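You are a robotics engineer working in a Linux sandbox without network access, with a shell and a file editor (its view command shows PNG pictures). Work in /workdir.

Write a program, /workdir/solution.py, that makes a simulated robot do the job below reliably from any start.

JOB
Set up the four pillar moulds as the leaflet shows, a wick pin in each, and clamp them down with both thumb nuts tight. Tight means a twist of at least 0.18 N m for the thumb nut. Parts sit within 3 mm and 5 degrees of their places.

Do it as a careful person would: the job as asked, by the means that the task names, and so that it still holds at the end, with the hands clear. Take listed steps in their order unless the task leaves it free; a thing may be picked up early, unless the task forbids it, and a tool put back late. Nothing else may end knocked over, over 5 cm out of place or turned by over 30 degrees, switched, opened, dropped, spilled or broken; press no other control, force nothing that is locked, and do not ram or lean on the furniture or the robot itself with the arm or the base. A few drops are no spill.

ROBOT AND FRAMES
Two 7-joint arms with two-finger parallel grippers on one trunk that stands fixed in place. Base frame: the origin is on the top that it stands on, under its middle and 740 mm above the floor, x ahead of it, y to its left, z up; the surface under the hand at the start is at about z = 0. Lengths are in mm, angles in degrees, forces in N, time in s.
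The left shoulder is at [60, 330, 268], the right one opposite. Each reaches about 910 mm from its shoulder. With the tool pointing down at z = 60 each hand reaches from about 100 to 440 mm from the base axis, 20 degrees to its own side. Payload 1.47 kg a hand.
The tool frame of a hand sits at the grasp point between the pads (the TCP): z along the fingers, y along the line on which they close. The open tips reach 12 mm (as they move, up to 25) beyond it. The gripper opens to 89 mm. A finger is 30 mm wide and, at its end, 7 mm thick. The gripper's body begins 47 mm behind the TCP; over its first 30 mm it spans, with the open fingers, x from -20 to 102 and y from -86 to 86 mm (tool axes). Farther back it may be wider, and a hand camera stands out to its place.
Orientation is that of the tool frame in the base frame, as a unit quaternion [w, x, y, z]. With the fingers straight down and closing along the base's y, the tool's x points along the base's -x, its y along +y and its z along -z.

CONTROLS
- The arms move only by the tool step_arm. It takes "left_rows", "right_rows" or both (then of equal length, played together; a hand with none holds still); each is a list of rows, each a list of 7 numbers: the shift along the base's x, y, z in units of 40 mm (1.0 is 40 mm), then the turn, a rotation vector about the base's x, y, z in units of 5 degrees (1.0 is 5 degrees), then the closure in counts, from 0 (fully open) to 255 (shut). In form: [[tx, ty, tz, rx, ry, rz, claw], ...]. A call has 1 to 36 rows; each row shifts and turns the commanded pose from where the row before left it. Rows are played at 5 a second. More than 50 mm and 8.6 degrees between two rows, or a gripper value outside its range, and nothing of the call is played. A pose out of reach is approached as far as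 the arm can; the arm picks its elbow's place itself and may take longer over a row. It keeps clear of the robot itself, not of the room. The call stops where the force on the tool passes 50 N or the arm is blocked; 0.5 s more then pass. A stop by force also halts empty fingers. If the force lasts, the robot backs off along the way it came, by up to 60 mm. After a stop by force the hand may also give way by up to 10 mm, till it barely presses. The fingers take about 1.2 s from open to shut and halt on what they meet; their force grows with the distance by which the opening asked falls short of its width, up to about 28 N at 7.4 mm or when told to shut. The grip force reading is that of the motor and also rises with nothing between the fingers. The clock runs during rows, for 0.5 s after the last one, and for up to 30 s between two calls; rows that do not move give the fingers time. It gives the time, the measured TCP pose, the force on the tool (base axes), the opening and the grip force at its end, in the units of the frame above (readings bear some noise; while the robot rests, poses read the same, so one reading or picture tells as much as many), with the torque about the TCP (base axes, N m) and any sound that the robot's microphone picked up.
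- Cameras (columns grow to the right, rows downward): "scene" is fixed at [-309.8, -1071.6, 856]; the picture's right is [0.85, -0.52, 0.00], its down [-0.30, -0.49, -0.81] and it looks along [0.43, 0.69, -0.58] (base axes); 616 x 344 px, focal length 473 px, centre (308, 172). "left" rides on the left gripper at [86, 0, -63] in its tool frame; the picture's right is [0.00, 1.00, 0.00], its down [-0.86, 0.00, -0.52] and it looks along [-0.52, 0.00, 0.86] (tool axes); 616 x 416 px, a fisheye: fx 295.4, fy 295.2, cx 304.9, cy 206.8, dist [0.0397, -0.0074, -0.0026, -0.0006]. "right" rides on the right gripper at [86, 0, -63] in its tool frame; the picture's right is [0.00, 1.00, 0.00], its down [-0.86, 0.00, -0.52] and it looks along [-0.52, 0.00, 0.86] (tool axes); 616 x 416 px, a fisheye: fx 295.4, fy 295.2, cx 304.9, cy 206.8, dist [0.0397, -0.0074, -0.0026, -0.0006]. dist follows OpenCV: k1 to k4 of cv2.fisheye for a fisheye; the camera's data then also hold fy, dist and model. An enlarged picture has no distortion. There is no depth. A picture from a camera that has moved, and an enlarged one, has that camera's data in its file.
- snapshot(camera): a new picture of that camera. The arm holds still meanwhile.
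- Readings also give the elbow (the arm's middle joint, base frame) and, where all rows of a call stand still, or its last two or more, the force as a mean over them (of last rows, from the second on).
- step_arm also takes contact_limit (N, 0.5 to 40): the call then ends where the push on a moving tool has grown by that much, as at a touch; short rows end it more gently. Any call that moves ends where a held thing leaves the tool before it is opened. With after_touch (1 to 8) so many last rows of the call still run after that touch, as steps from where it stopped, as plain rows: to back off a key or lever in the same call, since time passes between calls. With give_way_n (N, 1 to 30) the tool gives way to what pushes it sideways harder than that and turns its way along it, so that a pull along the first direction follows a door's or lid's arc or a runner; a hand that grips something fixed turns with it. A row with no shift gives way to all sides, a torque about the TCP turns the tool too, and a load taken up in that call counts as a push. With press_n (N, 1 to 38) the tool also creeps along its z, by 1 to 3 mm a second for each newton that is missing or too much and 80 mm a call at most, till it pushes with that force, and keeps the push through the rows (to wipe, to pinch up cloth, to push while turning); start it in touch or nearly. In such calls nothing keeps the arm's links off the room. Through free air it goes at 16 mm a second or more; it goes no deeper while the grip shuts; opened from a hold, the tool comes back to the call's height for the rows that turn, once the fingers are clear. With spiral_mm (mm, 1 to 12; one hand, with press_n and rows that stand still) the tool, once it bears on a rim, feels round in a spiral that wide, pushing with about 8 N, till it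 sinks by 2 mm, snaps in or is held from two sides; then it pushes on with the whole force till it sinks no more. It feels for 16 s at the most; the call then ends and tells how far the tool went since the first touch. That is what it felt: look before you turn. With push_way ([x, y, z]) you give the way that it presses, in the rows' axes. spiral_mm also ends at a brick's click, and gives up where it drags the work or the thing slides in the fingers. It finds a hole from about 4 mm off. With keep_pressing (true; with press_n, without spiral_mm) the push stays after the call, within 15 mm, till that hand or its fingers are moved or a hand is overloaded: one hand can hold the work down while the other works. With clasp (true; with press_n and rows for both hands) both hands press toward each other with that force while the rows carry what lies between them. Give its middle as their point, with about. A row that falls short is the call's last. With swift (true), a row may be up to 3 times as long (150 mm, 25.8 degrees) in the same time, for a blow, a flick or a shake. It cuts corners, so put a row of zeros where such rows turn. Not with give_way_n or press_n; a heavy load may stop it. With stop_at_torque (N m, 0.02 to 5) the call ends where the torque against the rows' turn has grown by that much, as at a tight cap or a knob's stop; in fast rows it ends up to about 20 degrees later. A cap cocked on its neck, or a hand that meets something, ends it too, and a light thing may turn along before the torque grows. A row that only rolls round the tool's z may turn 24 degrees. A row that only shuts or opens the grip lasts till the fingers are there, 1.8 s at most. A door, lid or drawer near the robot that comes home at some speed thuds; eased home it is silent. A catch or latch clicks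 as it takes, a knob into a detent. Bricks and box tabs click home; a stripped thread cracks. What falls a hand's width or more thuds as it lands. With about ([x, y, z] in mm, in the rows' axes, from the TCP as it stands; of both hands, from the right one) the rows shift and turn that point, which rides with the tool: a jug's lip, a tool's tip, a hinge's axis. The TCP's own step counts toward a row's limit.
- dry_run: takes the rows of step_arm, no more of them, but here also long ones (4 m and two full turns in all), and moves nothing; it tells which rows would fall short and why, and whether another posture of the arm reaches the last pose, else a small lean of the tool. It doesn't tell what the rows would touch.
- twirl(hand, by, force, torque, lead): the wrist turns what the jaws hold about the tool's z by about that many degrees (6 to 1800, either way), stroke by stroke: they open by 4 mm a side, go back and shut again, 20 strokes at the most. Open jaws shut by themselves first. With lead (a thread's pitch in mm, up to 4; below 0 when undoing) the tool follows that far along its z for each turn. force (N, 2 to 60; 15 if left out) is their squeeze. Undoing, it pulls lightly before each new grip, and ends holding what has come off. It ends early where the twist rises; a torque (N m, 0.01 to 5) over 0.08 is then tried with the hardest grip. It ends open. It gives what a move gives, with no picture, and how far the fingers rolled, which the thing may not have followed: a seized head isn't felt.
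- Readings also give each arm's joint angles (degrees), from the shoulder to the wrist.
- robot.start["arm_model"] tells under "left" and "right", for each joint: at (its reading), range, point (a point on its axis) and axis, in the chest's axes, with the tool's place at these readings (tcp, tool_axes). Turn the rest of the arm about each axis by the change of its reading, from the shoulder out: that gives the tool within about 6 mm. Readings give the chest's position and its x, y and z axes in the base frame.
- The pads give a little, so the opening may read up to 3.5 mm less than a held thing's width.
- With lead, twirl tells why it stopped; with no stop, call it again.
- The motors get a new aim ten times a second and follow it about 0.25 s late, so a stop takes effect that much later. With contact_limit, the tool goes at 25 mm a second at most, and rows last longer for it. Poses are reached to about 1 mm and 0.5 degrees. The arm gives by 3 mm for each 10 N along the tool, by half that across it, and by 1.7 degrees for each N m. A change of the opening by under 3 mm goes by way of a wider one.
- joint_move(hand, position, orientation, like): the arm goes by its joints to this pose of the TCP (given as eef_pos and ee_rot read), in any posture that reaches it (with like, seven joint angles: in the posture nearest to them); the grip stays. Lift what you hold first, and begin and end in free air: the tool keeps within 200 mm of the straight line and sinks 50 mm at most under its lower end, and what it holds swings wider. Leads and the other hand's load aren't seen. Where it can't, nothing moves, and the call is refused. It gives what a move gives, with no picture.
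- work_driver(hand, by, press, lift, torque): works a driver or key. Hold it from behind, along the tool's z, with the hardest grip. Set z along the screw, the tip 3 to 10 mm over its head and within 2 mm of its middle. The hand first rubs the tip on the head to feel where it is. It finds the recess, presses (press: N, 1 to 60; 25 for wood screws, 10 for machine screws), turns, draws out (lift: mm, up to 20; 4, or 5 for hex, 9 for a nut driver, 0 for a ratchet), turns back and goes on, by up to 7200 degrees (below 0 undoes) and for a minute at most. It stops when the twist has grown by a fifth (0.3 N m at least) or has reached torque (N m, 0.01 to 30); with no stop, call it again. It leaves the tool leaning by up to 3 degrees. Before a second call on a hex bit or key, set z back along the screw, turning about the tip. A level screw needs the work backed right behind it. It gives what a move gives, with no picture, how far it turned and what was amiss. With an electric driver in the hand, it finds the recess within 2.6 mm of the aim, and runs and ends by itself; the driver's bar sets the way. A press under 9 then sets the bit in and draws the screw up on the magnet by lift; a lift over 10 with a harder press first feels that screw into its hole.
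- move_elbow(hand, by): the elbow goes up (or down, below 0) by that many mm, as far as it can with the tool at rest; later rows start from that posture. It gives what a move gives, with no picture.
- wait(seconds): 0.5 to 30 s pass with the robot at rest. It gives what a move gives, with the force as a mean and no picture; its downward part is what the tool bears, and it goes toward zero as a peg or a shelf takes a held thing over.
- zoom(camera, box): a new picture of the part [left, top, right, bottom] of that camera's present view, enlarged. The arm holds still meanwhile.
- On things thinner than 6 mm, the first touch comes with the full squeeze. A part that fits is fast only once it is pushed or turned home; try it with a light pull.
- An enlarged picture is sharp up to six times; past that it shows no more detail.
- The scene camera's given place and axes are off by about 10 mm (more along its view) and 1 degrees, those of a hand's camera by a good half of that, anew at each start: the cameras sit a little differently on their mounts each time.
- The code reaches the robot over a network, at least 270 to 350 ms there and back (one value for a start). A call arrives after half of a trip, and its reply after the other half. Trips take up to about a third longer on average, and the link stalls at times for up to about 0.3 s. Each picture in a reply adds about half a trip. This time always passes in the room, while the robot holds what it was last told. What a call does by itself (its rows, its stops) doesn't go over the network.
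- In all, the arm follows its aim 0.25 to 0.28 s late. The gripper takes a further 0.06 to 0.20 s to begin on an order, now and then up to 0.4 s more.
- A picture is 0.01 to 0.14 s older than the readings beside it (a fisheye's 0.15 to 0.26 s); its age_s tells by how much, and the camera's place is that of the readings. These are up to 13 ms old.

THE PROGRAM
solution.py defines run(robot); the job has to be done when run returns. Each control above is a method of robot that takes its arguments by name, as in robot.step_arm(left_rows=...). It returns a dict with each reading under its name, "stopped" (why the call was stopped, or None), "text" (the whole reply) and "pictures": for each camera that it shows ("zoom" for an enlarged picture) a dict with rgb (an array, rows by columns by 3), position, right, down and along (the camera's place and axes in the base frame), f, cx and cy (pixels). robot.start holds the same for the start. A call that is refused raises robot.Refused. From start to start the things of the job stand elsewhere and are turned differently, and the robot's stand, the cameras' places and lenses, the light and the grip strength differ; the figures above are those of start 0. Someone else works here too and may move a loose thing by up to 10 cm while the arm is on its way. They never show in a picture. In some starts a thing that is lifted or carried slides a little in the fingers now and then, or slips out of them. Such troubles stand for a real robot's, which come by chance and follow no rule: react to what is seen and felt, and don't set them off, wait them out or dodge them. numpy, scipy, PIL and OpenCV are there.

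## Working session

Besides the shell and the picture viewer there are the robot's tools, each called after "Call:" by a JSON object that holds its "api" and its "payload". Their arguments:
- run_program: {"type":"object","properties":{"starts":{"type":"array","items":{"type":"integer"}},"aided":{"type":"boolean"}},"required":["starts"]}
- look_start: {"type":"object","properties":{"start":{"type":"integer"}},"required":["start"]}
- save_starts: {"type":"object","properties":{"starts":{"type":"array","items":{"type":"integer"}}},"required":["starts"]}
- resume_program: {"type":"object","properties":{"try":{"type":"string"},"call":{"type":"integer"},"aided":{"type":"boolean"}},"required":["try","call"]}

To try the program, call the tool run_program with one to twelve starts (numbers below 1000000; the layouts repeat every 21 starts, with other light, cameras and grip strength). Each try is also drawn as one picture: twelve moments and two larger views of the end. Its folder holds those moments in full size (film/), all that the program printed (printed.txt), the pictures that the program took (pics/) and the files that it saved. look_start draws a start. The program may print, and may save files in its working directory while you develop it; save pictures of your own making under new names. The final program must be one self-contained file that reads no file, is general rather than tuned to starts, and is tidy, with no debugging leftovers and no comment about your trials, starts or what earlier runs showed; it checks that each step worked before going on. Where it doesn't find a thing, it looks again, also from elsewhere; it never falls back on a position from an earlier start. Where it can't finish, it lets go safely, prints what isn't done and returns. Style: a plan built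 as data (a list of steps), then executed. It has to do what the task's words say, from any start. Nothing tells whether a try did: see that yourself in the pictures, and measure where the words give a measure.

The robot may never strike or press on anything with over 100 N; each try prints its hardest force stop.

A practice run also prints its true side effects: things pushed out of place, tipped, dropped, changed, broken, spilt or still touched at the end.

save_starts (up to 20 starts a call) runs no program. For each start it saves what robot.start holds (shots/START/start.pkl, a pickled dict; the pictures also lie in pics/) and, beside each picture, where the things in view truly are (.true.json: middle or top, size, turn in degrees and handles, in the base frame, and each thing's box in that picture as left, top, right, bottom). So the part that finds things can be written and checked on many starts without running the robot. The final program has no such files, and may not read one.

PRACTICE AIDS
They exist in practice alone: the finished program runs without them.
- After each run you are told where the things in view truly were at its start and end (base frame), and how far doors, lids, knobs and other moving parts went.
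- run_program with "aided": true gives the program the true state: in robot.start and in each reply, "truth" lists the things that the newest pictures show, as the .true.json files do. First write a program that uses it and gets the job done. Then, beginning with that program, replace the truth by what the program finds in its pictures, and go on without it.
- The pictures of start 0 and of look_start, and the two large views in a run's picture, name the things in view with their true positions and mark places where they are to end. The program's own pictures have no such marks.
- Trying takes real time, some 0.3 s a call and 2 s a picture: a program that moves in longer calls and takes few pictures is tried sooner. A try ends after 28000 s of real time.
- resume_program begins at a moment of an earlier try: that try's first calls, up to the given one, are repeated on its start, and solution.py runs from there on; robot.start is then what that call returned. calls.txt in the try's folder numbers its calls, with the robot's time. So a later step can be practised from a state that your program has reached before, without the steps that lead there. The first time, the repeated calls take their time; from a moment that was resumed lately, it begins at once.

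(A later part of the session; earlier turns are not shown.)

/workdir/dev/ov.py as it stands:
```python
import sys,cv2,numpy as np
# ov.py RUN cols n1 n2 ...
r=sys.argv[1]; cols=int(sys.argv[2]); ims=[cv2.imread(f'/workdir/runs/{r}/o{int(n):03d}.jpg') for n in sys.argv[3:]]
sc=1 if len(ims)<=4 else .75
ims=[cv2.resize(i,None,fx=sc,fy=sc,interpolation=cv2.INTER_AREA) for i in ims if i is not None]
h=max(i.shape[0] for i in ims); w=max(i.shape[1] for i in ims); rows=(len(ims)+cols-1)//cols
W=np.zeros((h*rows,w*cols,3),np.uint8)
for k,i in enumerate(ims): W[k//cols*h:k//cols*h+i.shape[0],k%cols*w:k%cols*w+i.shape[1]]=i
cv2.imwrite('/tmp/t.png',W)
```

```bash
cd /workdir && sed -n 54,420p runs/031_start147/log.txt | grep -v "^dry\|^station\|^elbow" | cut -c1-170 | head -260
```

```text
mounts [ 4.41 -3.6   6.92 -0.25  0.15  0.16 -0.2   0.13 -0.29] [ -4.19   1.71 -19.9    0.76   0.22  -0.03   0.23  -0.09   0.  ] 
STEP set in the foot of the red mould call 111 t=221
== red foot right 8.69 0.0 -120.0 10.0 237.0 [ 76.  15. -16. 117.   6.  38.  -4.] 
see red foot [0.05 0.81 0.  ] 1.0 [025]
see red foot [-5.29  4.6   0.  ] 0.01 [026]
TROUBLE the red foot is not where it was 
plate [340.04 -93.14   0.  ] -93.62 0.93 0.93 529 0.27 
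again ['red foot'] 
likely red foot [400.44 130.56  10.  ] 0.0 1.0 1.0 
likely red foot [186.95 535.56  10.  ] 0.0 0.25 1.0 
likely red foot [225.21 552.75  10.  ] 0.0 0.23 1.0 
likely red foot [357.87 -46.39  26.  ] 0.0 0.17 1.0 
likely red foot [325.86 -20.37  26.  ] 0.0 0.12 1.0 
likely red foot [384.9   -2.41  26.  ] 0.0 0.06 1.0 
study red foot [400.09 130.29  -0.49] 0.0 0.09 0.95 1.0 [031]
study red foot [400.09 130.29  -0.49] 0.0 0.09 0.95 1.0 [032]
study red foot [400.09 130.29  -0.49] 0.0 0.09 0.95 1.0 [033]
STEP set in the foot of the red mould call 152 t=303
== red foot left 10.67 0.0 -90.0 10.0 311.9 [ 30.  -2.   5. 136. -10.  53. 131.] 
see red foot [-0.3   0.15  0.  ] 1.0 [034]
see red foot [-0.38  0.57  0.  ] 0.97 [035]
grip 58.0 27.8 [ 0.64 -0.04  0.28] [0.1 0.4 0.5] 
hold [-0.6  -0.51 -0.28] [ 0.   -0.63 -0.  ] 0.9 0.9 [036]
seat [0.06 0.18 0.  ] 1.0 22 [037]
ready [ 0.5  -0.32 -0.4 ] [ 0.05  0.04 -0.03] 
touch [ 0.3   0.08 -0.3 ] [0.9 0.5 0. ] 
check [ 0.26 -0.12 -0.66] 0.37 0.92 [038]
STEP set in the foot of the yellow mould call 178 t=343
== yellow foot left 13.07 0.0 -150.0 10.0 355.8 [ 66. -42.  13. 168.  23.  53.  92.] 
see yellow foot [-0.05  2.07  0.  ] 0.79 [039]
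see yellow foot [ 0.43 -0.28  0.  ] 0.61 [040]
grip 50.6 27.2 [ 0.26  0.1  -0.17] [ 0.6 -0.6  0.1] 
hold [-1.06 -0.6   0.65] [-0.   -0.74  0.  ] 0.68 0.7 [041]
seat [-0.6  0.   0. ] 0.99 30 [042]
ready [ 0.55 -0.16 -0.35] [ 0.27 -0.07  0.02] 
touch [-0.05 -0.16 -0.45] [-0.6  0.7 -0.3] 
check [-0.02 -0.05 -0.67] 0.31 0.81 [043]
STEP set in the foot of the green mould call 203 t=387
== green foot right 13.93 0.0 -220.0 10.0 422.8 [ 93. -43.  10. 166.   0.  64. 139.] 
see green foot [-0.03 -0.01  0.  ] 0.94 [044]
see green foot [ 0.12 -0.5   0.  ] 0.94 [045]
grip 45.8 27.1 [0.17 0.09 0.16] [ 0.  -0.2  0.9] 
hold [ 0.92 -0.13  0.61] [-0.   -0.26  0.  ] 0.62 0.7 [046]
seat [ 0.13 -0.68  0.  ] 1.0 24 [047]
ready [ 0.31 -0.07  0.1 ] [ 0.07 -0.2  -0.04] 
touch [0.61 0.13 5.6 ] [-0.1 -0.8  0.7] 
press 4.3 [-1.4 -3.9  5.3] 
spiral -0.72 [1.2 1.4 9.2] None 
check [ 0.06 -1.17  0.89] 1.76 0.94 [048]
STEP set in the foot of the blue mould call 239 t=472
== blue foot left 23.8 0.0 -260.0 20.0 500.2 [ 48. -52.  31. 166.  19.  83. -22.] 
see blue foot [-0.04 -1.21  0.  ] 1.0 [049]
see blue foot [ 0.43 -0.83  0.  ] 0.71 [050]
grip 39.5 27.8 [-0.18  0.1  -0.01] [ 0.5 -0.4 -0.2] 
hold [-1.34 -0.49  1.13] [-0.   -0.75  0.  ] 0.83 0.83 [051]
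seat [-0.49  1.49  0.  ] 0.87 54 [052]
ready [-0.01 -0.18 -0.12] [ 0.01  0.02 -0.15] 
touch [ 0.89 -0.78  0.08] [-0.1 -0.1  1.6] 
check [ 0.36 -0.47 -0.52] 0.91 0.72 [053]
STEP set in the pin of the red mould call 269 t=530
== pin right 3.47 0.0 -160.0 0.0 557.5 [-31. -25.  33. 152.  18.  51. -32.] 
see pin [-0.05  0.05  0.  ] 0.9 [054]
grip 4.8 26.3 [ 0.28  0.02 -0.11] [-0.8  0.5 -0.5] 
swing [2.34 0.1  0.02] 0.9 [055]
hold [-0.03  0.14  4.28] [-0.  0.  0.] 0.59 0.8 [056]
TROUBLE the pin does not sit well in the fingers 
swing [-0.27 -0.06 -0.  ] 0.86 [057]
down [-0.84  0.24 -4.26] -4.27 [-0.6 -0.1  0.8] 
STEP set in the pin of the red mould call 305 t=609
== pin left 3.17 0.0 -250.0 0.0 620.6 [-19. -18.  43. 146.  16.  48. -58.] 
see pin [ 0.83 -0.72  0.  ] 0.9 [058]
grip 4.8 26.5 [-0.11  0.59  0.39] [ 0.6  0.3 -1. ] 
swing [-1.04 -0.28  0.01] 0.94 [059]
seat [ 0.88 -2.03  0.  ] 0.92 97 [060]
ready [ 0.03  0.32 -0.01] [-0.1  -0.19  0.18] 
touch [-0.47 -0.18 -0.11] [0.7 0.8 0.7] 
check [-0.38  1.64 -1.24] 0.19 0.97 [061]
STEP set in the pin of the yellow mould call 329 t=649
== pin right 3.33 0.0 30.0 0.0 666.6 [-48. -33.  36. 156.  23.  54. 120.] 
see pin [-0.25 -0.7   0.  ] 0.8 [062]
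grip 4.6 26.3 [ 0.7  -0.22 -0.28] [-0.3 -0.2 -0.7] 
swing [ 3.19 -0.01 -0.04] 0.91 [063]
hold [0.06 0.21 6.06] [-0. -0.  0.] 0.64 0.75 [064]
TROUBLE the pin does not sit well in the fingers 
swing [-0.5   0.02  0.01] 0.73 [065]
down [-0.1   0.09 -4.52] -4.53 [-0.4 -0.3  0.1] 
STEP set in the pin of the yellow mould call 360 t=719
== pin right 3.27 0.0 90.0 0.0 734.1 [ 28.  36.  39.  88. -24.  65. 161.] 
see pin [0.33 0.07 0.  ] 0.82 [066]
grip 4.8 26.6 [ 0.32 -0.67 -1.11] [-0.2 -0.9 -0.2] 
swing [ 2.73 -0.06  0.04] 0.91 [067]
hold [-0.02  0.16  5.11] [ 0. -0. -0.] 0.64 0.78 [068]
TROUBLE the pin does not sit well in the fingers 
swing [-0.07 -0.07 -0.  ] 0.76 [069]
down [ 0.85  0.46 -5.  ] -5.01 [-0.4 -0.5  0.9] 
STEP set in the pin of the yellow mould call 392 t=786
== pin right 3.28 0.0 90.0 0.0 800.8 [ 20.  40.  50.  88. -33.  67. 166.] 
see pin [0.32 0.5  0.  ] 0.77 [070]
grip 4.6 26.6 [ 0.58 -0.32 -0.89] [ 0.4 -0.3 -0.1] 
swing [ 3.81 -0.34  0.04] 0.88 [071]
hold [-0.02  0.05  7.11] [-0. -0. -0.] 0.61 0.76 [072]
TROUBLE the pin does not sit well in the fingers 
swing [ 0.05 -0.08 -0.  ] 0.83 [073]
down [ 1.1   0.7  -7.39] -7.4 [-0.6 -0.1  0.8] 
STEP set in the pin of the yellow mould call 420 t=849
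== pin right 3.3 0.0 90.0 0.0 866.4 [-102.  -33.  153.   88.   16.   62.  137.] 
see pin [ 0.66 -0.    0.  ] 0.7 [074]
grip 4.5 26.0 [-0.37  0.69  0.35] [-0.8 -0.6  0.6] 
swing [ 2.2  -0.25 -0.02] 0.91 [075]
seat [ 0.28 -1.35  0.  ] 0.96 123 [076]
ready [-0.2   0.73 -0.32] [-0.22 -0.26 -0.23] 
touch [-0.4   0.33  4.48] [-0.6 -0.1  1.5] 
press 4.48 [-1.1 -1.3  6.8] 
swing [ 0.35 -0.05 -0.01] 0.92 [077]
seat [0.07 0.26 0.  ] 0.94 123 [078]
ready [ 0.43 -0.16 -0.19] [ 0.35  0.21 -0.31] 
touch [0.83 0.04 4.51] [ 0.6 -0.5  0.8] 
press 4.4 [-1.6 -1.5  7.1] 
spiral 3.11 [ 0.2 -0.8  7.7] None 
swing [-0.14  0.    0.01] 0.79 [079]
seat [-0.27 -0.08  0.  ] 0.94 122 [080]
ready [-0.06  0.32  0.51] [ 0.4  -0.14 -0.07] 
touch [-0.06  0.12  2.91] [-0.1  0.4  0.6] 
press 2.61 [-1.2 -1.8  7.1] 
spiral -2.39 [1.2 0.  9.2] None 
check [-0.36  0.94 -0.73] 0.25 0.97 [081]
STEP set in the pin of the green mould call 474 t=963
park ('right', array([-83.7,  21.8, 128.5, 140.9, -19.6,  53. , 161.9])) 
== pin right 0.17 0.0 -180.0 0.0 986.5 [-42. -34.  20. 159.  14.  54. -33.] 
see pin [0.29 0.25 0.  ] 0.84 [082]
grip 4.8 26.5 [-0.04  0.25 -0.32] [ 0.1  0.  -0.1] 
swing [ 4.24 -0.14 -0.  ] 0.87 [083]
hold [0.01 0.06 7.51] [-0. -0. -0.] 0.49 0.93 [084]
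TROUBLE the pin does not sit well in the fingers 
swing [ 0.01 -0.07 -0.  ] 0.85 [085]
down [ 0.39  0.37 -5.02] -5.02 [ 0.4 -0.2  1.5] 
STEP set in the pin of the green mould call 514 t=1047
== pin right 3.28 0.0 -70.0 0.0 1060.8 [ 19.  42.  52.  87. -35.  68. -34.] 
see pin [-0.91 -2.46  0.  ] 0.51 [086]
grip 4.8 26.1 [ 0.11 -0.28 -0.83] [-0.4  0.2  0.2] 
swing [ 4.21 -0.25  0.01] 0.91 [087]
hold [-0.06 -0.24  8.58] [0. 0. 0.] 0.37 0.7 [088]
TROUBLE the pin does not sit well in the fingers 
swing [-0.08  0.26 -0.  ] 0.79 [089]
down [ 0.27  0.44 -8.58] -8.58 [-0.6  0.5  0. ] 
STEP set in the pin of the green mould call 547 t=1119
== pin right 3.29 0.0 -90.0 0.0 1134.3 [ 19.  41.  52.  88. -35.  68. -12.] 
see pin [ 1.96 -1.74  0.  ] 0.62 [090]
grip 4.5 26.4 [ 0.81 -0.18 -0.51] [0.2 0.2 0.3] 
stopped stopped in row 12 (right hand): the held thing left the tool; the commanded pose is now the measured one None 
TROUBLE the right arm did not get through (stopped in row 12 (right hand): the held thing left the tool; the commanded pose is now the measured one) 
plate [339.8  -93.08   0.  ] -93.66 0.96 0.96 482 1.49 
again ['pin'] 
likely pin [323.17 135.83  50.  ] 0.0 0.84 1.0 
likely pin [487.35 614.32  25.77] 96.0 0.75 1.0 
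likely pin [486.52 575.74  26.91] 96.0 0.68 1.0 
likely pin [490.99 556.72  33.36] 96.0 0.67 1.0 
likely pin [488.07 591.93  25.87] 96.0 0.61 1.0 
likely pin [491.09 536.53  32.72] 96.0 0.54 1.0 
study pin [323.12 136.1    0.52] -0.0 0.22 0.94 1.0 [095]
study pin [323.12 136.1    0.52] -0.0 0.22 0.94 1.0 [096]
study pin [323.12 136.1    0.52] -0.0 0.22 0.94 1.0 [097]
STEP set in the pin of the green mould call 598 t=1242
== pin left 0.3 0.0 -90.0 0.0 1250.8 [ 17. -21.  20. 154.  10.  46. 119.] 
see pin [-0.8   1.89  0.  ] 0.74 [098]
grip 4.9 26.4 [ 0.42 -0.06 -0.63] [-0.9 -0.2  0.1] 
stopped stopped in row 11 (left hand): the held thing left the tool; the commanded pose is now the measured one None 
TROUBLE the left arm did not get through (stopped in row 11 (left hand): the held thing left the tool; the commanded pose is now the measured one) 
plate [340.05 -92.83   0.  ] -93.78 0.93 0.93 464 1.84 
again ['pin'] 
likely pin [274.25 100.    50.  ] 0.0 0.9 1.0 
likely pin [  50.64 -270.76   32.33] 96.0 0.67 1.0 
likely pin [ 41.44 298.52   1.47] 96.0 0.57 1.0 
likely pin [422.03 389.11  35.88] 96.0 0.53 1.0 
study pin [274.29  99.95   0.62] -0.0 0.14 0.91 1.0 [103]
study pin [274.29  99.95   0.62] -0.0 0.14 0.91 1.0 [104]
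study pin [274.29  99.95   0.62] -0.0 0.14 0.91 1.0 [105]
STEP set in the pin of the green mould call 660 t=1384
== pin left 0.31 0.0 -110.0 0.0 1393.4 [ 29. -23.  18. 156.   9.  47. 110.] 
see pin [-0.28  1.19  0.  ] 0.87 [106]
grip 4.8 26.5 [-0.55 -0.12 -0.53] [ 0.1 -0.3  0.3] 
swing [-1.09 -0.44  0.  ] 0.96 [107]
seat [ 0.44 -1.91  0.  ] 0.89 90 [108]
ready [ 1.2 -0.1  0.7] [-0.02 -0.02  0.07] 
touch [ 1.1 -0.2  4.6] [-0.1  0.9  0.6] 
press 4.1 [-2.3  2.9  8.8] 
swing [ 0.55 -0.02  0.01] 0.94 [109]
seat [0.46 0.2  0.  ] 0.82 91 [110]
ready [ 0.37 -1.16 -0.23] [ 0.1  -0.09  0.01] 
touch [-0.03 -0.36  0.47] [-1.   0.6  0.4] 
check [-0.23 -1.29 -3.1 ] 0.32 0.95 [111]
check [ 0.19 -0.51 -0.22] 0.24 0.91 [112]
STEP set in the pin of the blue mould call 701 t=1453
== pin right 4.56 0.0 -120.0 0.0 1476.3 [-37.  -8.  22. 142.   4.  46. -78.] 
see pin [-0.13  0.61  0.  ] 0.84 [113]
grip 4.8 26.5 [0.14 0.27 0.07] [ 0.6 -0.2  0.2] 
swing [2.61 0.   0.01] 0.85 [114]
hold [0.   0.09 4.37] [ 0.  0. -0.] 0.63 0.85 [115]
TROUBLE the pin does not sit well in the fingers 
swing [ 1.34 -0.17  0.  ] 0.81 [116]
down [-0.73  0.42 -0.98] -0.99 [ 0.  -0.1  0. ] 
STEP set in the pin of the blue mould call 734 t=1526
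== pin left 3.15 0.0 -220.0 0.0 1535.6 [ -2. -13.  27. 146.   8.  45. -22.] 
see pin [ 3.73 -1.94  0.  ] 0.95 [117]
grip 4.9 26.1 [-0.03 -0.39  0.55] [-0.6 -0.7  0.8] 
swing [-0.71 -0.57 -0.01] 0.96 [118]
seat [ 0.65 -1.27  0.  ] 0.96 61 [119]
ready [-0.48 -0.34 -0.4 ] [-0.02 -0.05 -0.09] 
touch [ 0.02 -0.04  0.4 ] [-0.3 -0.2 -0.3] 
check [-0.58 -0.37 -0.26] 0.46 0.97 [120]
STEP set in the tube of the red mould call 759 t=1569
== red tube left 0.55 0.0 60.0 0.0 1574.3 [ 18. -17.  48. 144.  18.  49. -68.] 
see red tube [-0.09 -1.49  0.  ] 0.92 [121]
grip 46.3 27.3 [ 0.04 -0.29 -0.93] [0.9 0.2 2. ] 
hold [-0.97 -0.55  0.61] [-0.   -0.04 -0.  ] 0.96 0.96 [122]
seat [0.01 0.17 0.  ] 0.95 139 [123]
ready [ 0.75 -0.25  0.79] [-0.03  0.2  -0.23] 
touch [-0.45 -0.65 -0.71] [-0.1  0.5  1.2] 
check [-1.77 -1.45 -1.05] 0.71 0.97 [124]
STEP set in the tube of the yellow mould call 780 t=1601
== yellow tube left 2.96 0.0 10.0 0.0 1608.1 [  -5.   28.   26.   96.  -14.   59. -144.] 
see yellow tube [-0.55 -1.29  0.  ] 0.89 [125]
grip 41.6 27.3 [-0.89  0.33 -0.14] [ 0.1 -1.2  0.3] 
hold [-0.86 -0.59  0.74] [ 0.   -0.09 -0.  ] 0.96 0.96 [126]
seat [-0.08  0.09  0.  ] 0.95 144 [127]
ready [-0.23  0.82  0.16] [-0.11 -0.33  0.04] 
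touch [ 0.17 -0.68 -0.84] [0.  0.5 0.4] 
check [-0.36 -0.3  -1.15] 0.28 0.95 [128]
STEP set in the tube of the green mould call 806 t=1643
park ('left', array([ -2.3,  14.2,  60. , 119.2, -14.7,  54.8, -57.9])) 
== green tube left 0.63 0.0 -230.0 0.0 1661.9 [-17. -46.  30. 166.  24.  58. -59.] 
see green tube [ 0.96 -0.93  0.  ] 0.86 [129]
grip 34.9 27.5 [ 0.32  0.2  -0.27] [0.9 0.9 0.7] 
hold [-1.12 -0.48  0.55] [-0.  -0.3 -0. ] 0.81 0.81 [130]
seat [-0.41 -0.07  0.  ] 0.85 144 [131]
ready [-0.83 -0.23 -0.65] [ 0.21  0.37 -0.07] 
touch [-0.23  0.17 -0.55] [-0.4  0.2  0.8] 
check [-1.29 -1.32 -0.56] 0.75 0.97 [132]
STEP set in the tube of the blue mould call 833 t=1693
park ('left', array([-68.5, -31. , 118.4, 105. ,  31.1,  62.5, -65.3])) 
== blue tube left 0.45 0.0 -260.0 0.0 1717.4 [-16.  18.  48. 116. -17.  52. -39.] 
see blue tube [ 0.41 -0.87  0.  ] 0.88 [133]
grip 29.2 27.9 [-0.37 -0.   -0.34] [-0.1  0.2  0.1] 
hold [-1.09 -0.65  0.92] [ 0.   -0.14  0.  ] 0.96 0.96 [134]
seat [-0.36  1.02  0.  ] 0.83 145 [135]
ready [ 0.2  -0.25 -0.32] [-0.33  0.27 -0.25] 
touch [ 0.3  -0.15 -0.22] [0.4 0.6 1.1] 
check [-1.26 -2.37  0.16] 0.59 0.96 [136]
STEP set in the cap of the red mould call 863 t=1752
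== red cap right 11.92 0.0 -180.0 10.0 1776.8 [-23. -42.  20. 163.  12.  68. -15.] 
see red cap [ 0.39 -0.02  0.  ] 1.0 [137]
see red cap [0.06 0.03 0.  ] 0.91 [138]
grip 56.0 27.0 [-0.5  -0.51 -0.06] [ 0.9 -0.2  0.8] 
hold [ 2.79 -0.16  0.19] [ 0.   -0.12  0.  ] 0.25 0.9 [139]
seat [-0.1   1.18  0.  ] 0.94 77 [140]
ready [-0.08  0.14  0.15] [-0.07  0.15  0.1 ] 
touch [-0.38 -0.16  7.05] [-0.4 -0.7  0.8] 
press 5.45 [0.2 0.3 6.6] 
stopped stopped in row 2 (right hand): it sank and bears again, or is held from two sides; the commanded pose is now the measured one None 
spiral 0.13 [ 0.2 -1.1  1. ] stopped in row 2 (right hand): it sank and bears again, or is held from two sides; the commanded pose is now the measured one 
```

```bash
cd /workdir && sed -n 1,140p src/f_survey.py; cat dev/lib.py
```

```text
# ------------------------------------------------------------ finding things

HUES = {"red": (2, 12), "yellow": (48, 13), "green": (135, 30), "blue": (224, 14)}     # middle and half width
CELL = 2.0
MAP_X, MAP_Y = np.arange(-120, 781, CELL), np.arange(-720, 721, CELL)
MAP = np.stack(np.broadcast_arrays(MAP_X[None], MAP_Y[:, None], 0.0), -1)
SIGHT = 420.0        # how far to the side a camera still sees well
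SURE = 0.55          # the quality of a fit that can be believed


def from_above(view, image, z, stride=1):
    """A view's image drawn onto the level z of the map, and where it is seen well."""
    grid = MAP[::stride, ::stride] + UP * z
    near = np.hypot(*(grid - view.eye.at).T[:2]).T < SIGHT
    pixels = np.full((*near.shape, 2), -9.0)
    pixels[near] = view.project(grid[near])
    return view.sample(image, pixels), view.shows(pixels)


def grey_shares(view):
    """Each pixel's shares of red, green and blue, with the colour cast of the light taken out."""
    rgb = np.float32(view.rgb) + 3
    shares = rgb / rgb.mean(axis=2, keepdims=True)
    greyish = (np.ptp(shares, axis=2) < 0.35) & (rgb[..., 1] > 70)
    return shares / np.median(shares[greyish], axis=0) if greyish.any() else shares


def tint(view, colour):
    """How clearly each pixel has this colour, from 0 to 1."""
    hue, saturation, _ = cv2.split(cv2.cvtColor(grey_shares(view), cv2.COLOR_RGB2HSV))
    middle, width = HUES[colour]
    return np.clip((saturation - 0.15) / 0.2, 0, 1) * np.clip((width - np.abs(wrap(hue - middle))) / 6 + 1, 0, 1)


def edge_field(views, z, channel):
    """The edges that the views agree on at level z, as complex numbers.

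    Their angle is that of the gradient; for the grey channel it is doubled, so that the sign drops out.
    """
    total, count = 0, 0.7
    for view in views:
        value, seen = from_above(view, tint(view, channel) if channel in HUES else np.float32(view.rgb).mean(axis=2), z)
        slope = cv2.Sobel(value, -1, 1, 0) + 1j * cv2.Sobel(value, -1, 0, 1)
        size = np.abs(slope) + 1e-6
        edge = slope / (size + (1.2 if channel in HUES else cv2.blur(value, (9, 9)) / 4 + 10))
        seen = ndimage.binary_erosion(seen)
        total = total + seen * (edge * slope / size if channel == "grey" else edge)
        count = count + seen
    return total / count


def match(edges, shape, half, yaw, blur):
    """How well a circle (half = radius) or a rectangle (half = two half sides) fits at each cell.

    Of a rectangle's long sides, the one that fits less well counts.
    """
    reach = int((np.linalg.norm(half) + 3 * blur) / CELL) + 2
    local = np.stack(np.meshgrid(*[np.arange(-reach, reach + 1) * CELL] * 2), -1) @ turn_z(yaw)[:2, :2]
    gap = np.linalg.norm(local, axis=2) - half[0] if len(half) == 1 else outside(*(np.abs(local) - half).T).T
    normal = np.gradient(gap, axis=1) + 1j * np.gradient(gap, axis=0)
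    normal = normal / (np.abs(normal) + 1e-6)
    weight = np.exp(-0.5 * (gap / blur) ** 2)
    kernel = (normal ** 2 if shape.channel == "grey" else -shape.sign * normal) * weight / weight.sum()
    sides = [kernel * (local[..., 1] * sign > 0) for sign in (-1, 1)] if len(half) == 2 and half[1] < half[0] else [kernel]
    return np.min([sum(cv2.filter2D(np.float32(take(edges)), -1, np.float32(take(side)), borderType=cv2.BORDER_CONSTANT)
                       for take in (np.real, np.imag)) for side in sides], axis=0)


def best_places(edges, shape, half, count, blur=1.6, yaws=(0,)):
    """The poses on the table at which an outline fits best."""
    score, best_yaw = np.full(edges.shape, -1, np.float32), np.zeros(edges.shape)
    for yaw in yaws:
        fitness = match(edges, shape, np.array(half), yaw, blur)
        best_yaw[fitness > score] = yaw
        score = np.maximum(score, fitness)
    keep_off = np.maximum(np.array(half * 2) * 1.3 if len(half) == 1 else (max(half[0] * 0.15, 30), half[1] * 0.15), 14) / CELL
    places = []
    for _ in range(count):
        row, column = np.unravel_index(np.argmax(score), score.shape)
        places.append(Pose(MAP[row, column], turn_z(best_yaw[row, column])))
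        cv2.ellipse(score, ((int(column), int(row)), tuple(2 * keep_off), best_yaw[row, column]), -1, -1)
    return places


def nearest_views(views, pose, count=5):
    """The views that show a place best."""
    at = pose.at[None] + UP * 10
    showing = [view for view in views if view.shows(view.project(at))[0] and apart(view.eye.at, pose.at) < SIGHT]
    return sorted(showing, key=lambda view: np.linalg.norm(view.eye.at - pose.at) / view.focal[0])[:count]


def ways(pose, *names):
    """Freedoms for a fit: shifts along a pose's own axes (x, y, z) and turns about them (X, Y, Z)."""
    return [np.roll([*pose.axes[:, "xyz".index(name.lower())], 0, 0, 0], 3 * name.isupper()) for name in names]


def turning(axis, point, pose):
    """The freedom of a pose to turn about an axis through a point."""
    return [*np.cross(np.radians(axis), pose.at - point), *axis]


def has_spokes(views, place, colour):
    """Whether the ring at a place is a cap: its three spokes make the brightness swing round it."""
    angle = np.radians(np.arange(0, 360, 5))
    circle = place.at + np.column_stack([np.cos(angle), np.sin(angle), 0 * angle]) * (RING_RADIUS[colour] + 0.5) / 2 + UP * 14
    swings = []
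    for view in nearest_views(views, place, 3):
        level = np.log(view.sample(view.rgb, view.project(circle)) + 15.0)
        swings.append(np.abs(np.exp(3j * np.outer([1, 2], angle)) @ level).sum(axis=0).max() / len(angle))
    return np.median(swings or [0]) > 0.11


def is_black(views, place):
    """Whether the thing at a place is without colour, as a nut is."""
    points = place.at + np.array([[8, 0, 18], [-8, 0, 18], [0, 8, 18], [0, -8, 18]])
    colours = [view.sample(view.rgb, view.project(points)).mean(axis=0) for view in nearest_views(views, place, 3)]
    return bool(colours) and np.median([np.ptp(rgb) / (rgb.max() + 25) for rgb in colours]) < 0.24


def has_its_colour(part, pose, views):
    """Whether a foot's or a cap's colour shows where it would be at this pose."""
    insides = [view.blank(np.ones_like(view.open_pixels), part.hulls(), pose, 0) == 0 for view in views]
    return any(tint(view, part.colour)[inside].sum() > 0.25 * inside.sum() for view, inside in zip(views, insides))


def round_places(part, views, free, floor=0.0):
    """Places on a floor where a round part may stand."""
    level, radius, count = {"tube": (90, part.radius - 1.3, 4), "pin": (3, DISC_RADIUS, 24),
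                            "nut": (14, NUT_RADIUS, 10)}.get(part.kind, (14, part.radius, 3))
    places = best_places(edge_field(views, floor + level, part.shape.channel) * free, part.shape, (radius,), count)
    return [place.shifted(UP * floor) for place in places if part.kind != "nut" or is_black(views, place)]


def guesses(part, views, free):
    """Poses that a part may stand in, on the cells that are `free`, with the freedoms and spans to try them by."""
    shape = part.shape
    if part.kind == "plate":
        places = best_places(edge_field(views, 14, "light") * free, shape, PLATE_HALF, 4, 3, range(0, 180, 3))
        return [(place @ Pose(0 * UP, turn_z(flip)), ways(place, *"xyZ"), [14, 5, 2]) for place in places for flip in (0, 180)]
    if part.kind == "bar":
import glob,sys,os,pickle,time
os.environ.setdefault('OMP_NUM_THREADS','1')
def log(*a,**k): pass
for f in sorted(glob.glob('/workdir/src/*.py')): exec(compile(open(f).read(),f,'exec'))
sys.path.insert(0,'/workdir/dev')
from truth import load
np.set_printoptions(precision=2,suppress=True,linewidth=170)
def overlay(view,items,scale=1):
    im=cv2.resize(view.rgb,None,fx=scale,fy=scale,interpolation=cv2.INTER_CUBIC).copy()
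    m=cv2.resize(view.open_pixels,None,fx=scale,fy=scale,interpolation=cv2.INTER_NEAREST)
    cv2.drawContours(im,cv2.findContours(m,cv2.RETR_LIST,cv2.CHAIN_APPROX_NONE)[0],-1,(0,255,255),1)
    for shape,pose in items:
        P=shape.seen_from(pose.inverse().apply(view.eye.at),np.linalg.norm(view.eye.at-pose.at)<.45*view.focal[0])[0]
        for u,v in (view.project(pose.apply(P))+.5)*scale-.5:
            if 0<=u<im.shape[1] and 0<=v<im.shape[0]: cv2.circle(im,(int(round(u)),int(round(v))),1,(255,0,255),-1)
    return im
def save(ims,cols=3,out='/tmp/t.png'):
    h=max(i.shape[0] for i in ims); w=max(i.shape[1] for i in ims); cols=min(cols,len(ims)); rows=(len(ims)+cols-1)//cols
    W=np.zeros((h*rows,w*cols,3),np.uint8)
    for k,i in enumerate(ims):
        if i.ndim==2: i=np.dstack([i]*3)
        W[k//cols*h:k//cols*h+i.shape[0],k%cols*w:k%cols*w+i.shape[1]]=np.clip(i,0,255)
    cv2.imwrite(out,W[...,::-1])

def getv(run,n):
    d=pickle.load(open(f'/workdir/runs/{run}/v{n:03d}.pkl','rb')); d['rgb']=cv2.imdecode(d['rgb'],1); m=Mount(); m.error=d['error']; return View(d,m,d['opening']),[Pose(*p) for p in d['poses']]
def crop(v,items,c,half,scale):
    im=overlay(v,items,scale); u=(v.project(np.array(c,float))*scale).astype(int); h=half*scale
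    im=cv2.copyMakeBorder(im,h,h,h,h,0); return im[max(u[1],0):u[1]+2*h,max(u[0],0):u[0]+2*h]
def survey_views(s):
    d,T=load(s); M={k:Mount() for k in SIDES}
    for k,e in pickle.load(open(f'/workdir/data/mount{s}.pkl','rb')).items(): M[k].error=e
    return [View(v['pic'],M[v['hand']]) for v in d['views']],T
def mosaic(V,z=0):
    L=[from_above(v,v.rgb,z) for v in V]; g=np.stack(np.meshgrid(MAP_X,MAP_Y),-1)
    D=np.array([np.where(seen,np.linalg.norm(g-v.eye.at[:2],axis=2),1e4) for v,(im,seen) in zip(V,L)])
    A=np.array([im for im,_ in L]); k=D.argmin(0)
    return np.take_along_axis(A,k[None,...,None],0)[0]*(D.min(0)<1e4)[...,None].astype(np.uint8)
def survey_parts(s):
    P,L=pickle.load(open(f'/workdir/data/parts{s}.pkl','rb')); return [Part(k,c,Pose(a,x)) for k,c,a,x in P],Pose(*L)
def load_state(run,call):
    S=pickle.load(open(f'/workdir/runs/{run}/s{call:04d}.pkl','rb')); sc=Scene()
    sc.parts=[Part(k,c,Pose(*p)) for k,c,p in S['parts']]; sc.leaflet=Pose(*S['leaflet'])
    c=sc.clutter; c.counts[:,1]=2*(np.unpackbits(S['solid'])[:np.prod(S['shape'])].reshape(S['shape'])[:26]==0); c.forget([])
    return sc,S
def height_map(sc):
    h=sc.clutter.solid.sum(0)*12; im=cv2.applyColorMap(np.uint8(np.clip(h,0,255)),cv2.COLORMAP_JET)[...,::-1].copy(); im[h==0]=255
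    for b in sc.blocks()+ROBOT_BLOCKS: im[np.abs(b.beside(sc.clutter.map))<2.5]=0
    return cv2.resize(im,None,fx=2,fy=2,interpolation=cv2.INTER_NEAREST).transpose(1,0,2)[::-1,::-1]
def why(sc,part,side,tool,play=7):
    pts=np.vstack([tool.apply(hand_points(open_width(part,g),5)) for g in (0,play)])
    blocks=[b for b in sc.blocks([part]) if not b.is_under(part.pose.at)]
    back,along,up=sc.leaflet.inverse().apply(pts).T; s,c=np.sin(np.radians(LEAFLET_LEAN)),np.cos(np.radians(LEAFLET_LEAN))
    P=[posture(side,tool.shifted(UP*r)) for r in (0,160)]
    return dict(spin=spin(side,tool),parts=min(b.distance(pts).min() for b in blocks),robot=min(b.distance(pts).min() for b in ROBOT_BLOCKS),
      leaf=outside(up*s-back*c,np.abs(along)-LEAFLET_HALF,up-LEAFLET_LENGTH*c).min()-3,wall=sc.leaflet.at[0]+LEAFLET_DEPTH-pts[:,0].max(),clut=sc.clutter.distance(pts).min(),
      arm=min(arm_room(side,pts+UP*r) for r in (0,110)),low=pts[:,2].min(),strain=max(p.strain for p in P) if all(P) else -1)
def run_views(run,S=None):
    V=[];sides=[]
    for l in open(f'/workdir/runs/{run}/log.txt'):
        if l.startswith('station'): sides.append((l.split()[1],int(l.split('[')[-1].split(']')[0])))
        elif l.startswith('found'): break
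    M={s:Mount() for s in SIDES}
    for side,n in sides:
        v=getv(run,n)[0]; v.mount=M[side]
        if S: v.mount.error=S['arms'][side][0]; v.open_pixels=v.mask_hand()
        V.append(v)
    return V,M
def first_state(run): return load_state(run,int(sorted(glob.glob(f'/workdir/runs/{run}/s0*.pkl'))[0][-8:-4]))
def rough_views(run):
    """station views with the mounts as they are after the first calibration (cached)"""
    views,M=run_views(run); f=f'/workdir/data/rough_{run}.pkl'
    if not os.path.exists(f):
        learn_mounts(list(M.values()), views, rough_rings(views), ((16, 0.3), (6, 0.5), (3, 0.7))); pickle.dump({k:m.error for k,m in M.items()},open(f,'wb'))
    for k,e in pickle.load(open(f,'rb')).items(): M[k].error=e
    for v in views: v.open_pixels=v.mask_hand()
    return views
import types
def job_of(sc,S):
    j=Job.__new__(Job); j.scene=sc; j.hands=types.SimpleNamespace(side=S['side'],load=None,scene=sc); j.filled={k:sc.parts[i] for k,i in S['filled'].items()}; j.lost=[]; j.vouched=[]; return j
def states(run): return [int(f[-8:-4]) for f in sorted(glob.glob(f'/workdir/runs/{run}/s[0-9]*.pkl'))]
```

```bash
cd /workdir && sed -n 140,328p src/f_survey.py
```

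```text
    if part.kind == "bar":
        places = best_places(edge_field(views, 22, "grey") * free, shape, BAR_HALF, 5, 2.5, range(0, 180, 2))
        return [(part.centred(place.shifted(UP * (rest + 7)), turn([roll, 0, 0])), ways(place, *"xyZzY"), [12, 5, 1.5, 0, 0])
                for place in places for rest in (0, 7, 14) for roll in (0, 90)]
    places = round_places(part, views, free)
    if part.kind in RINGS:
        places = [fit(shape, place, nearest_views(views, place), FLAT, [10, 10]).pose for place in places]
        places = [place for place in places if has_spokes(views, place, part.colour) == (part.kind == "cap")]
    return [(place, FLAT, [6, 6]) for place in places]


def falls(part, views, free, floor):
    """Like `guesses`, for a round part that may have fallen onto a floor."""
    found = [(place, FLAT, [6, 6]) for place in round_places(part, views, free, floor)[:8]]
    if part.kind in ("pin", "tube"):
        level, lean, flips = (floor + 6, 96, (0, 180)) if part.kind == "pin" else (floor + part.radius, 90, (0,))
        for look in (Shape(), Shape("light", 1), Shape("light", -1)):       # any edges, or a bright or a dark stripe
            edges = edge_field(views, level, look.channel) * free
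            found += [(part.centred(place.shifted(UP * level), turn_z(flip) @ turn_y(lean)), ways(place, *"xyZz"), [16, 4, 4, 4])
                      for place in best_places(edges, look, (part.height / 2, part.radius), 4, 2, range(0, 180, 5)) for flip in flips]
    return found


def likely_poses(part, views, others, free):
    """Where a part may have got to, clear of the `others`; the likeliest first."""
    plate = next(other for other in others if other.kind == "plate")
    views = [view.without([other for other in others if other is not plate]) for view in views]
    on_plate = plate.blocks()[0].beside(MAP)
    if part.kind == "bar":
        tries = guesses(part, views, free)
    else:
        near_plate = free & (np.abs(on_plate) > 5) & (on_plate < part.height / 2)
        tries = falls(part, views, free & (on_plate > 5), 0) + falls(part, views, near_plate, plate.height)
        if part.kind == "pin":       # it may bridge other parts
            tries += falls(part, views, free, plate.height + 8)
    fits = [fit(part.shape, pose, nearest_views(views, pose), freedoms, spans) for pose, freedoms, spans in tries]
    poses = []
    for found in sorted(fits, key=lambda found: -found.quality * found.share):
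        log("likely", part, part.middle_at(found.pose), found.pose.lean, found.quality, found.share, quiet=len(poses) > 3)
        if found.quality > 0.2 and all(apart(part.middle_at(found.pose), part.middle_at(pose)) > 25 for pose in poses):
            poses.append(found.pose)
    return poses


def lie_of(part, views, blocks):
    """The fit of a part in close views of about its place, whichever way up it lies."""
    level = Pose(part.middle * [1, 1, 0], turn_z(part.pose.yaw))
    if part.kind == "bar":
        poses = [part.pose] + [part.centred(level.shifted(UP * z), turn([roll, pitch, 0]))
                               for roll in (0, 90) for z, pitch in ((7.5, 0), (21, 0), (15, 3), (15, -3))]
        poses += [fit(part.shape, pose, views, ways(level, *"xyZ"), [6, 10, 4], blocks).pose for pose in poses]
        return max((fit(part.shape, pose, views, ways(level, *"xyzZYX"), [4, 3, 3, 0, 0, 0], blocks) for pose in poses),
                   key=lambda found: found.quality)

    def attempt(pose, shift, swing):
        turns = [turning(axis, part.middle_at(pose), pose) for axis in pose.axes.T[:2]]
        return fit(part.shape, pose, views, [*FLAT, SHIFT_Z, *turns], [shift] * 3 + [swing] * 2, blocks, guesses=2)

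    def merit(found):       # the underside has fewer edges, and so fits more easily
        sunk = part.outline(found.pose)[:, 2].min() < -3
        return found.quality * min(found.share / 0.8, 1) - 0.12 * (found.pose.lean > 60 and not slender) - sunk

    slender = part.kind in ("pin", "tube")
    fits = [attempt(part.pose, 7, 0)]
    if merit(fits[0]) < 0.8:
        ends = [part.pose] if slender and part.upright else [part.pose, part.flipped(part.pose)]
        poses = ends[1:] + [end.shifted(UP * 16) for end in ends]
        if not slender:
            edge = level.shifted(UP * (part.outline(part.pose)[:, 2].min() + part.radius))
            poses += [part.centred(edge, turn_z(yaw) @ turn_y(90)) for yaw in range(0, 360, 30)]
        elif not part.upright:       # it may lean on something
            level_axis = unit(np.cross(UP, part.pose.axes[:, 2]))
            poses += [part.centred(Pose(part.middle + UP * abs(pitch) * 0.8), turn(level_axis * pitch) @ end.axes)
                      for end in ends[:1 + (part.kind == "pin")] for pitch in (-32, -16, 16, 32)]
        fits += [attempt(pose, 10, 0) for pose in poses]
        fits += [attempt(found.pose, 5, 14) for found in sorted(fits, key=merit)[-3:]]
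    return max(fits, key=merit)


def locate(parts, views, others=(), free=True):
    """Find these parts in the views, clear of the `others`; returns those that were not found."""
    blocks = [block for other in others for block in other.blocks()]
    free = free & np.all([block.beside(MAP) > 2 for block in blocks] + [np.ones(MAP.shape[:2], bool)], axis=0)
    fits = []
    for name, part in {str(part): part for part in parts}.items():
        for pose, freedoms, spans in guesses(part, views, free):
            fits.append((name, fit(part.shape, pose, nearest_views(views, pose), freedoms, spans, blocks)))
    missing, taken = list(parts), list(others)
    for name, found in sorted(fits, key=lambda item: -item[1].quality):
        part = next((part for part in missing if str(part) == name), None)
        if part and found.quality > SURE - 0.1 * (part.kind in RINGS) and not any(other.overlaps(found.pose) for other in taken):
            part.pose = found.pose
            log("found", part, found.pose.at, found.pose.lean, found.quality)
            missing.remove(part)
            taken.append(part)
    return missing


def learn_mounts(mounts, views, rings, passes):
    """Calibrate the cameras on coloured parts; each pass has a span to search and the least quality that counts."""
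    for span, least in passes:
        sightings = []
        for part in rings:
            fits = [fit(part.shape, part.pose, [view], FLAT, [span, span])
                    for view in nearest_views(views, part.pose, len(views))]
            sightings.append((part, [found.scans[0] for found in fits if found.quality > least
                                     and found.scans[0].share > 0.8 and found.scans[0].scale < 1.9]))
        calibrate(mounts, [(part, scans) for part, scans in sightings if len(scans) > 1])
    for view in views:
        view.open_pixels = view.mask_hand()


def rough_rings(views):
    """Places of the feet and caps, as far as they show before the cameras are calibrated."""
    return [Part("cap" if has_spokes(views, place, colour) else "foot", colour, place) for colour in COLOURS
            for place in best_places(edge_field(views, 12, colour), shape_of("cap", colour), (RING_RADIUS[colour],), 2, 4)]


def find_leaflet(views):
    """The pose of the middle of the leaflet's lower edge: the one on which most of its outline is found."""
    edges = edge_field(views, 0, "grey") * (MAP[..., 0] > 250) * (np.abs(MAP[..., 1]) < 330)
    lines = best_places(edges, LEAFLET_SHAPE, (0.1, LEAFLET_HALF), 16, 2, range(-20, 21, 2))
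    places = [line @ Pose([0, along, 0]) for line in lines for along in (-100, -50, 0, 50, 100)]
    fits = [fit(LEAFLET_SHAPE, place, nearest_views(views, place, 6), ways(place, *"xyZ"), [4, 30, 1]) for place in places]
    return max(fits, key=lambda found: found.quality ** 2 * found.points).pose


def clear_of_leaflet(leaflet, points):
    """How far places on the table are from the leaflet's stand and the wall behind it."""
    back, along, _ = np.moveaxis(leaflet.inverse().apply(points), -1, 0)
    return np.minimum(outside(-back, np.abs(along) - LEAFLET_HALF), leaflet.at[0] + LEAFLET_DEPTH - points[..., 0])


def bare_table(view, shaded):
    """The pixels that show nothing but table: its colour, and no edge but for soft shadows where it is `shaded`."""
    level = cv2.GaussianBlur(np.log(np.float32(view.rgb) + 25), (0, 0), 1.0)
    slope = np.hypot(cv2.Sobel(level, -1, 1, 0), cv2.Sobel(level, -1, 0, 1)).max(axis=2)
    colourful = np.ptp(cv2.blur(grey_shares(view), (3, 3)), axis=2) > 0.3
    smooth = view.open_pixels * ((slope < np.where(shaded, 0.5, 0.2)) & ~colourful)
    smooth = cv2.morphologyEx(smooth, cv2.MORPH_OPEN, np.ones((3, 3)))
    _, labels, stats, _ = cv2.connectedComponentsWithStats(smooth, connectivity=4)
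    return np.uint8(smooth & (stats[:, cv2.CC_STAT_AREA] > 6000)[labels])


class Clutter:
    """The room that other things may take up: all that no camera has seen past onto the bare table."""

    STRIDE, LEVEL, LEVELS = 2, 12.0, 26

    def __init__(self):
        self.map = MAP[::self.STRIDE, ::self.STRIDE]
        self.ground = (self.map[..., 0] > 0) & np.all([block.beside(self.map) > 22 for block in ROBOT_BLOCKS], axis=0)
        self.counts = np.zeros((self.LEVELS, 3, *self.ground.shape), np.int16)
        self.solid = self.distances = None

    def carve(self, views, parts, leaflet):
        """Count how often each cell is seen against something unknown, the bare table and something known."""
        for view in views:
            rest = view.blank(np.ones_like(view.open_pixels), [LEAFLET_SHAPE.samples[:, 0]], leaflet, 4)
            lit = np.ones_like(rest)
            for part in parts:
                view.blank(rest, part.hulls(), part.pose, 5)
                view.blank(lit, [hull * [1, 1, 0] for hull in part.hulls()], part.pose, 30)
            picture = np.uint8(np.where(rest, bare_table(view, lit == 0), 2))
            for level, counts in enumerate(self.counts):
                image, shown = from_above(view, picture, level * self.LEVEL, self.STRIDE)
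                counts += shown & (image == np.arange(3)[:, None, None])
        self.forget([])

    def forget(self, blocks):
        """Clear the cells on which these blocks stand."""
        for block in blocks:
            self.ground &= block.beside(self.map) > 8
        blocked, bare, known = self.counts.transpose(1, 0, 2, 3)
        solid = (bare < np.clip((bare + blocked) / 3, 1, 2)) & ((blocked > 0) | (known == 0))
        solid[0] = ndimage.binary_opening(solid[0] & self.ground, np.ones((3, 3)))
        self.solid = np.pad(np.logical_and.accumulate(solid), ((0, 3), (0, 0), (0, 0)))
        self.distances = ndimage.distance_transform_edt(~self.solid, (self.LEVEL, *[CELL * self.STRIDE] * 2))

    def under(self, values, points):
        """The values that a map like its own has under these points."""
        cells = (points - self.map[0, 0]) / (CELL * self.STRIDE)
        return ndimage.map_coordinates(values, cells.T[1::-1], order=0, mode="nearest")

    def distance(self, points):
        cells = (points - self.map[0, 0]) / [CELL * self.STRIDE, CELL * self.STRIDE, self.LEVEL]
        return ndimage.map_coordinates(self.distances, np.moveaxis(cells, -1, 0)[::-1], order=1, mode="nearest")
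```

```bash
cd /workdir && sed -n '/STEP set in the cap of the red mould/,$p' runs/031_start147/log.txt | grep -v "^dry\|^station\|^elbow\|^likely" | cut -c1-150 | sed -n 12,110p; python3 dev/ov.py 031_start147 3 21 22 23 24 55 139
```

```text
spiral 0.13 [ 0.2 -1.1  1. ] stopped in row 2 (right hand): it sank and bears again, or is held from two sides; the commanded pose is now the measured
check [ 0.47 -0.91 -0.04] 0.19 0.96 [141]
STEP set in the cap of the yellow mould call 894 t=1810
== yellow cap right 28.28 0.0 -180.0 20.0 1820.4 [ 12. -30.  54. 147.  44.  71.  38.] 
see yellow cap [0.85 0.5  0.  ] 1.0 [142]
see yellow cap [ 0.35 -0.17  0.  ] 0.77 [143]
grip 50.7 27.2 [0.75 0.48 0.8 ] [ 0.5 -0.7  0. ] 
hold [ 3.16 -0.55  0.29] [ 0.   -0.18  0.  ] 0.23 0.85 [144]
seat [0.24 1.24 0.  ] 0.96 106 [145]
ready [-0.32  0.02  0.49] [-0.36  0.14 -0.28] 
touch [ 0.38 -0.48  3.49] [-0.4  0.   0.1] 
press 2.19 [-1.4 -0.4  6.9] 
check [ 2.02 -2.31  0.72] 0.51 0.3 [146]
check [0.25 2.91 1.88] 4.59 0.41 [147]
check [0.55 2.64 2.2 ] 6.41 0.48 [148]
TROUBLE the yellow cap is not where it was 
plate [339.74 -93.31   0.  ] -93.68 0.8 0.8 537 1.68 
again ['yellow cap'] 
study yellow cap [340.81 -64.91 104.41] -83.42 12.82 0.86 1.0 [153]
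study yellow cap [340.81 -64.91 104.41] -83.42 12.82 0.86 1.0 [154]
study yellow cap [340.81 -64.91 104.41] -83.42 12.82 0.86 1.0 [155]
STEP set in the cap of the yellow mould call 970 t=1956
== yellow cap right 0.18 0.0 -110.0 0.0 1966.2 [ 27. -10.  16. 141.   4.  50. -30.] 
see yellow cap [-0.09 -0.06  0.  ] 0.7 [156]
grip 52.6 27.1 [-0.33 -0.2  -0.23] [-0.4 -1.5  0.6] 
stopped stopped in row 11 (right hand): the held thing left the tool; the commanded pose is now the measured one None 
TROUBLE the right arm did not get through (stopped in row 11 (right hand): the held thing left the tool; the commanded pose is now the measured one) 
plate [340.25 -92.75   0.  ] -93.63 0.84 0.84 496 1.53 
again ['yellow cap'] 
study yellow cap [182.39 -99.35   0.26] -0.0 1.6 0.92 1.0 [161]
study yellow cap [182.39 -99.35   0.26] -0.0 1.6 0.92 1.0 [162]
study yellow cap [182.39 -99.35   0.26] -0.0 1.6 0.92 1.0 [163]
STEP set in the cap of the yellow mould call 1031 t=2078
== yellow cap right 0.52 0.0 -250.0 0.0 2095.0 [ 38. -40.  26. 164.  20.  55. 116.] 
see yellow cap [ 0.67 -0.38  0.  ] 0.97 [164]
see yellow cap [-0.35 -0.23  0.  ] 0.74 [165]
grip 52.0 27.7 [0.18 0.22 0.23] [-0.1  0.  -0.6] 
hold [ 2.22 -0.03  0.24] [-0.    0.68  0.  ] 0.87 0.87 [166]
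seat [0.5  0.55 0.  ] 0.99 85 [167]
ready [ 0.73 -0.66  0.13] [-0.05  0.25 -0.32] 
touch [ 0.13 -0.06  2.93] [0.  0.3 0.9] 
press 2.72 [-1.2 -0.5  8.2] 
spiral 2.33 [-1.6 -0.1  7.1] None 
hold [ 2.49 -0.01 -0.74] [ 0.  13.2  0. ] 0.38 0.84 [168]
seat [ 1.05 -0.54  0.  ] 0.97 95 [169]
ready [-0.2  -0.15  0.25] [ 0.05  0.11 -0.22] 
touch [-0.2  -0.35  4.75] [ 1.1  0.  -0.1] 
press 1.46 [-1.4 -0.8  8.5] 
check [-0.05  0.21  1.95] 10.67 0.93 [170]
check [-0.11  0.92  1.51] 10.33 0.93 [171]
check [0.11 0.84 1.82] 10.4 0.93 [172]
TROUBLE the yellow cap is not on its seat 
STEP set in the cap of the yellow mould call 1088 t=2193
== yellow cap right 3.05 0.0 -110.0 0.0 2203.5 [-15. -17.  57. 140.  18.  51. -41.] 
see yellow cap [-0.31  0.43  0.  ] 0.65 [173]
grip 51.8 26.7 [0.02 0.01 0.18] [ 0.2 -0.5  0.6] 
hold [ 2.84  0.06 -0.53] [ 0.   -0.71  0.  ] 0.91 0.91 [174]
down [-0.29  0.21  0.29] 0.21 [-0.6  0.3  1.4] 
== yellow cap right 0.21 0.0 -260.0 0.0 2250.1 [ 47. -33.  17. 161.  13.  52. 133.] 
see yellow cap [ 2.99 -0.69  0.  ] 0.97 [175]
see yellow cap [-0.01 -0.22  0.  ] 0.97 [176]
grip 50.8 26.7 [ 0.15 -0.   -0.71] [ 0.5 -0.3 -0.1] 
hold [ 1.97 -0.13  0.25] [-0.   -0.42  0.  ] 0.88 0.88 [177]
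seat [-0.32  0.24  0.  ] 0.99 85 [178]
ready [ 0.98 -0.42 -0.54] [-0.02  0.11  0.09] 
touch [-0.42 -0.52  5.66] [-0.6 -0.7  1.5] 
press 4.57 [-2.9 -2.8  6.6] 
spiral 0.59 [-2.7 -0.8  7. ] None 
check [ 0.68 -0.52 -0.39] 0.29 0.94 [179]
STEP set in the cap of the green mould call 1138 t=2295
== green cap right 1.97 0.0 -150.0 0.0 2303.9 [  2.   5. -23. 126.   2.  50. -52.] 
see green cap [-0.01  0.5   0.  ] 1.0 [180]
see green cap [ 0.21 -0.39  0.  ] 0.99 [181]
grip 44.3 27.4 [-0.4  -0.03 -0.84] [ 0.8 -0.1  0.2] 
hold [ 2.44 -0.16 -0.03] [ 0.    0.07 -0.  ] 0.61 0.79 [182]
seat [0.05 1.4  0.  ] 0.99 89 [183]
ready [-0.13 -0.01 -0.38] [ 0.15 -0.03 -0.15] 
touch [0.27 0.39 8.32] [-0.5  0.1  0.1] 
press 8.03 [-1.9  0.   6.3] 
hold [0.03 0.02 0.03] [ 0.   0.4 -0. ] 0.77 0.79 [184]
seat [ 0.53 -0.11  0.  ] 0.99 86 [185]
ready [ 0.19  0.54 -0.13] [-0.12  0.01 -0.15] 
touch [ 0.19 -0.06  8.17] [0.2 0.4 0.4] 
press 7.39 [-2.   0.6  6.6] 
spiral 6.6 [-1.6 -0.2  8.8] None 
hold [ 0.72  0.01 -0.45] [-0.    3.14 -0.  ] 0.76 0.77 [186]
seat [1.65 0.31 0.  ] 0.99 92 [187]
ready [-0.71 -0.54 -0.52] [ 0.24 -0.06 -0.07] 
touch [0.29 0.16 8.18] [-0.6  0.4  1.2] 
press 7.89 [-2.  -0.2  7.4] 
spiral 8.2 [-1.7  1.7  7.6] None 
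hold [ 0.06 -0.07  0.03] [-0.    0.25 -0.  ] 0.76 0.77 [188]
seat [-0.41 -0.01  0.  ] 1.0 91 [189]
ready [ 0.14 -0.04  0.63] [-0.06  0.2   0.41] 
touch [ 0.34 -0.14  8.13] [ 0.7  1.  -0.2] 
press 7.74 [-0.7  0.9  8.2] 
spiral 7.84 [-0.7 -0.4  9.3] None 
TROUBLE the green cap would not go in 
TROUBLE there is no place to put the green cap down 
```

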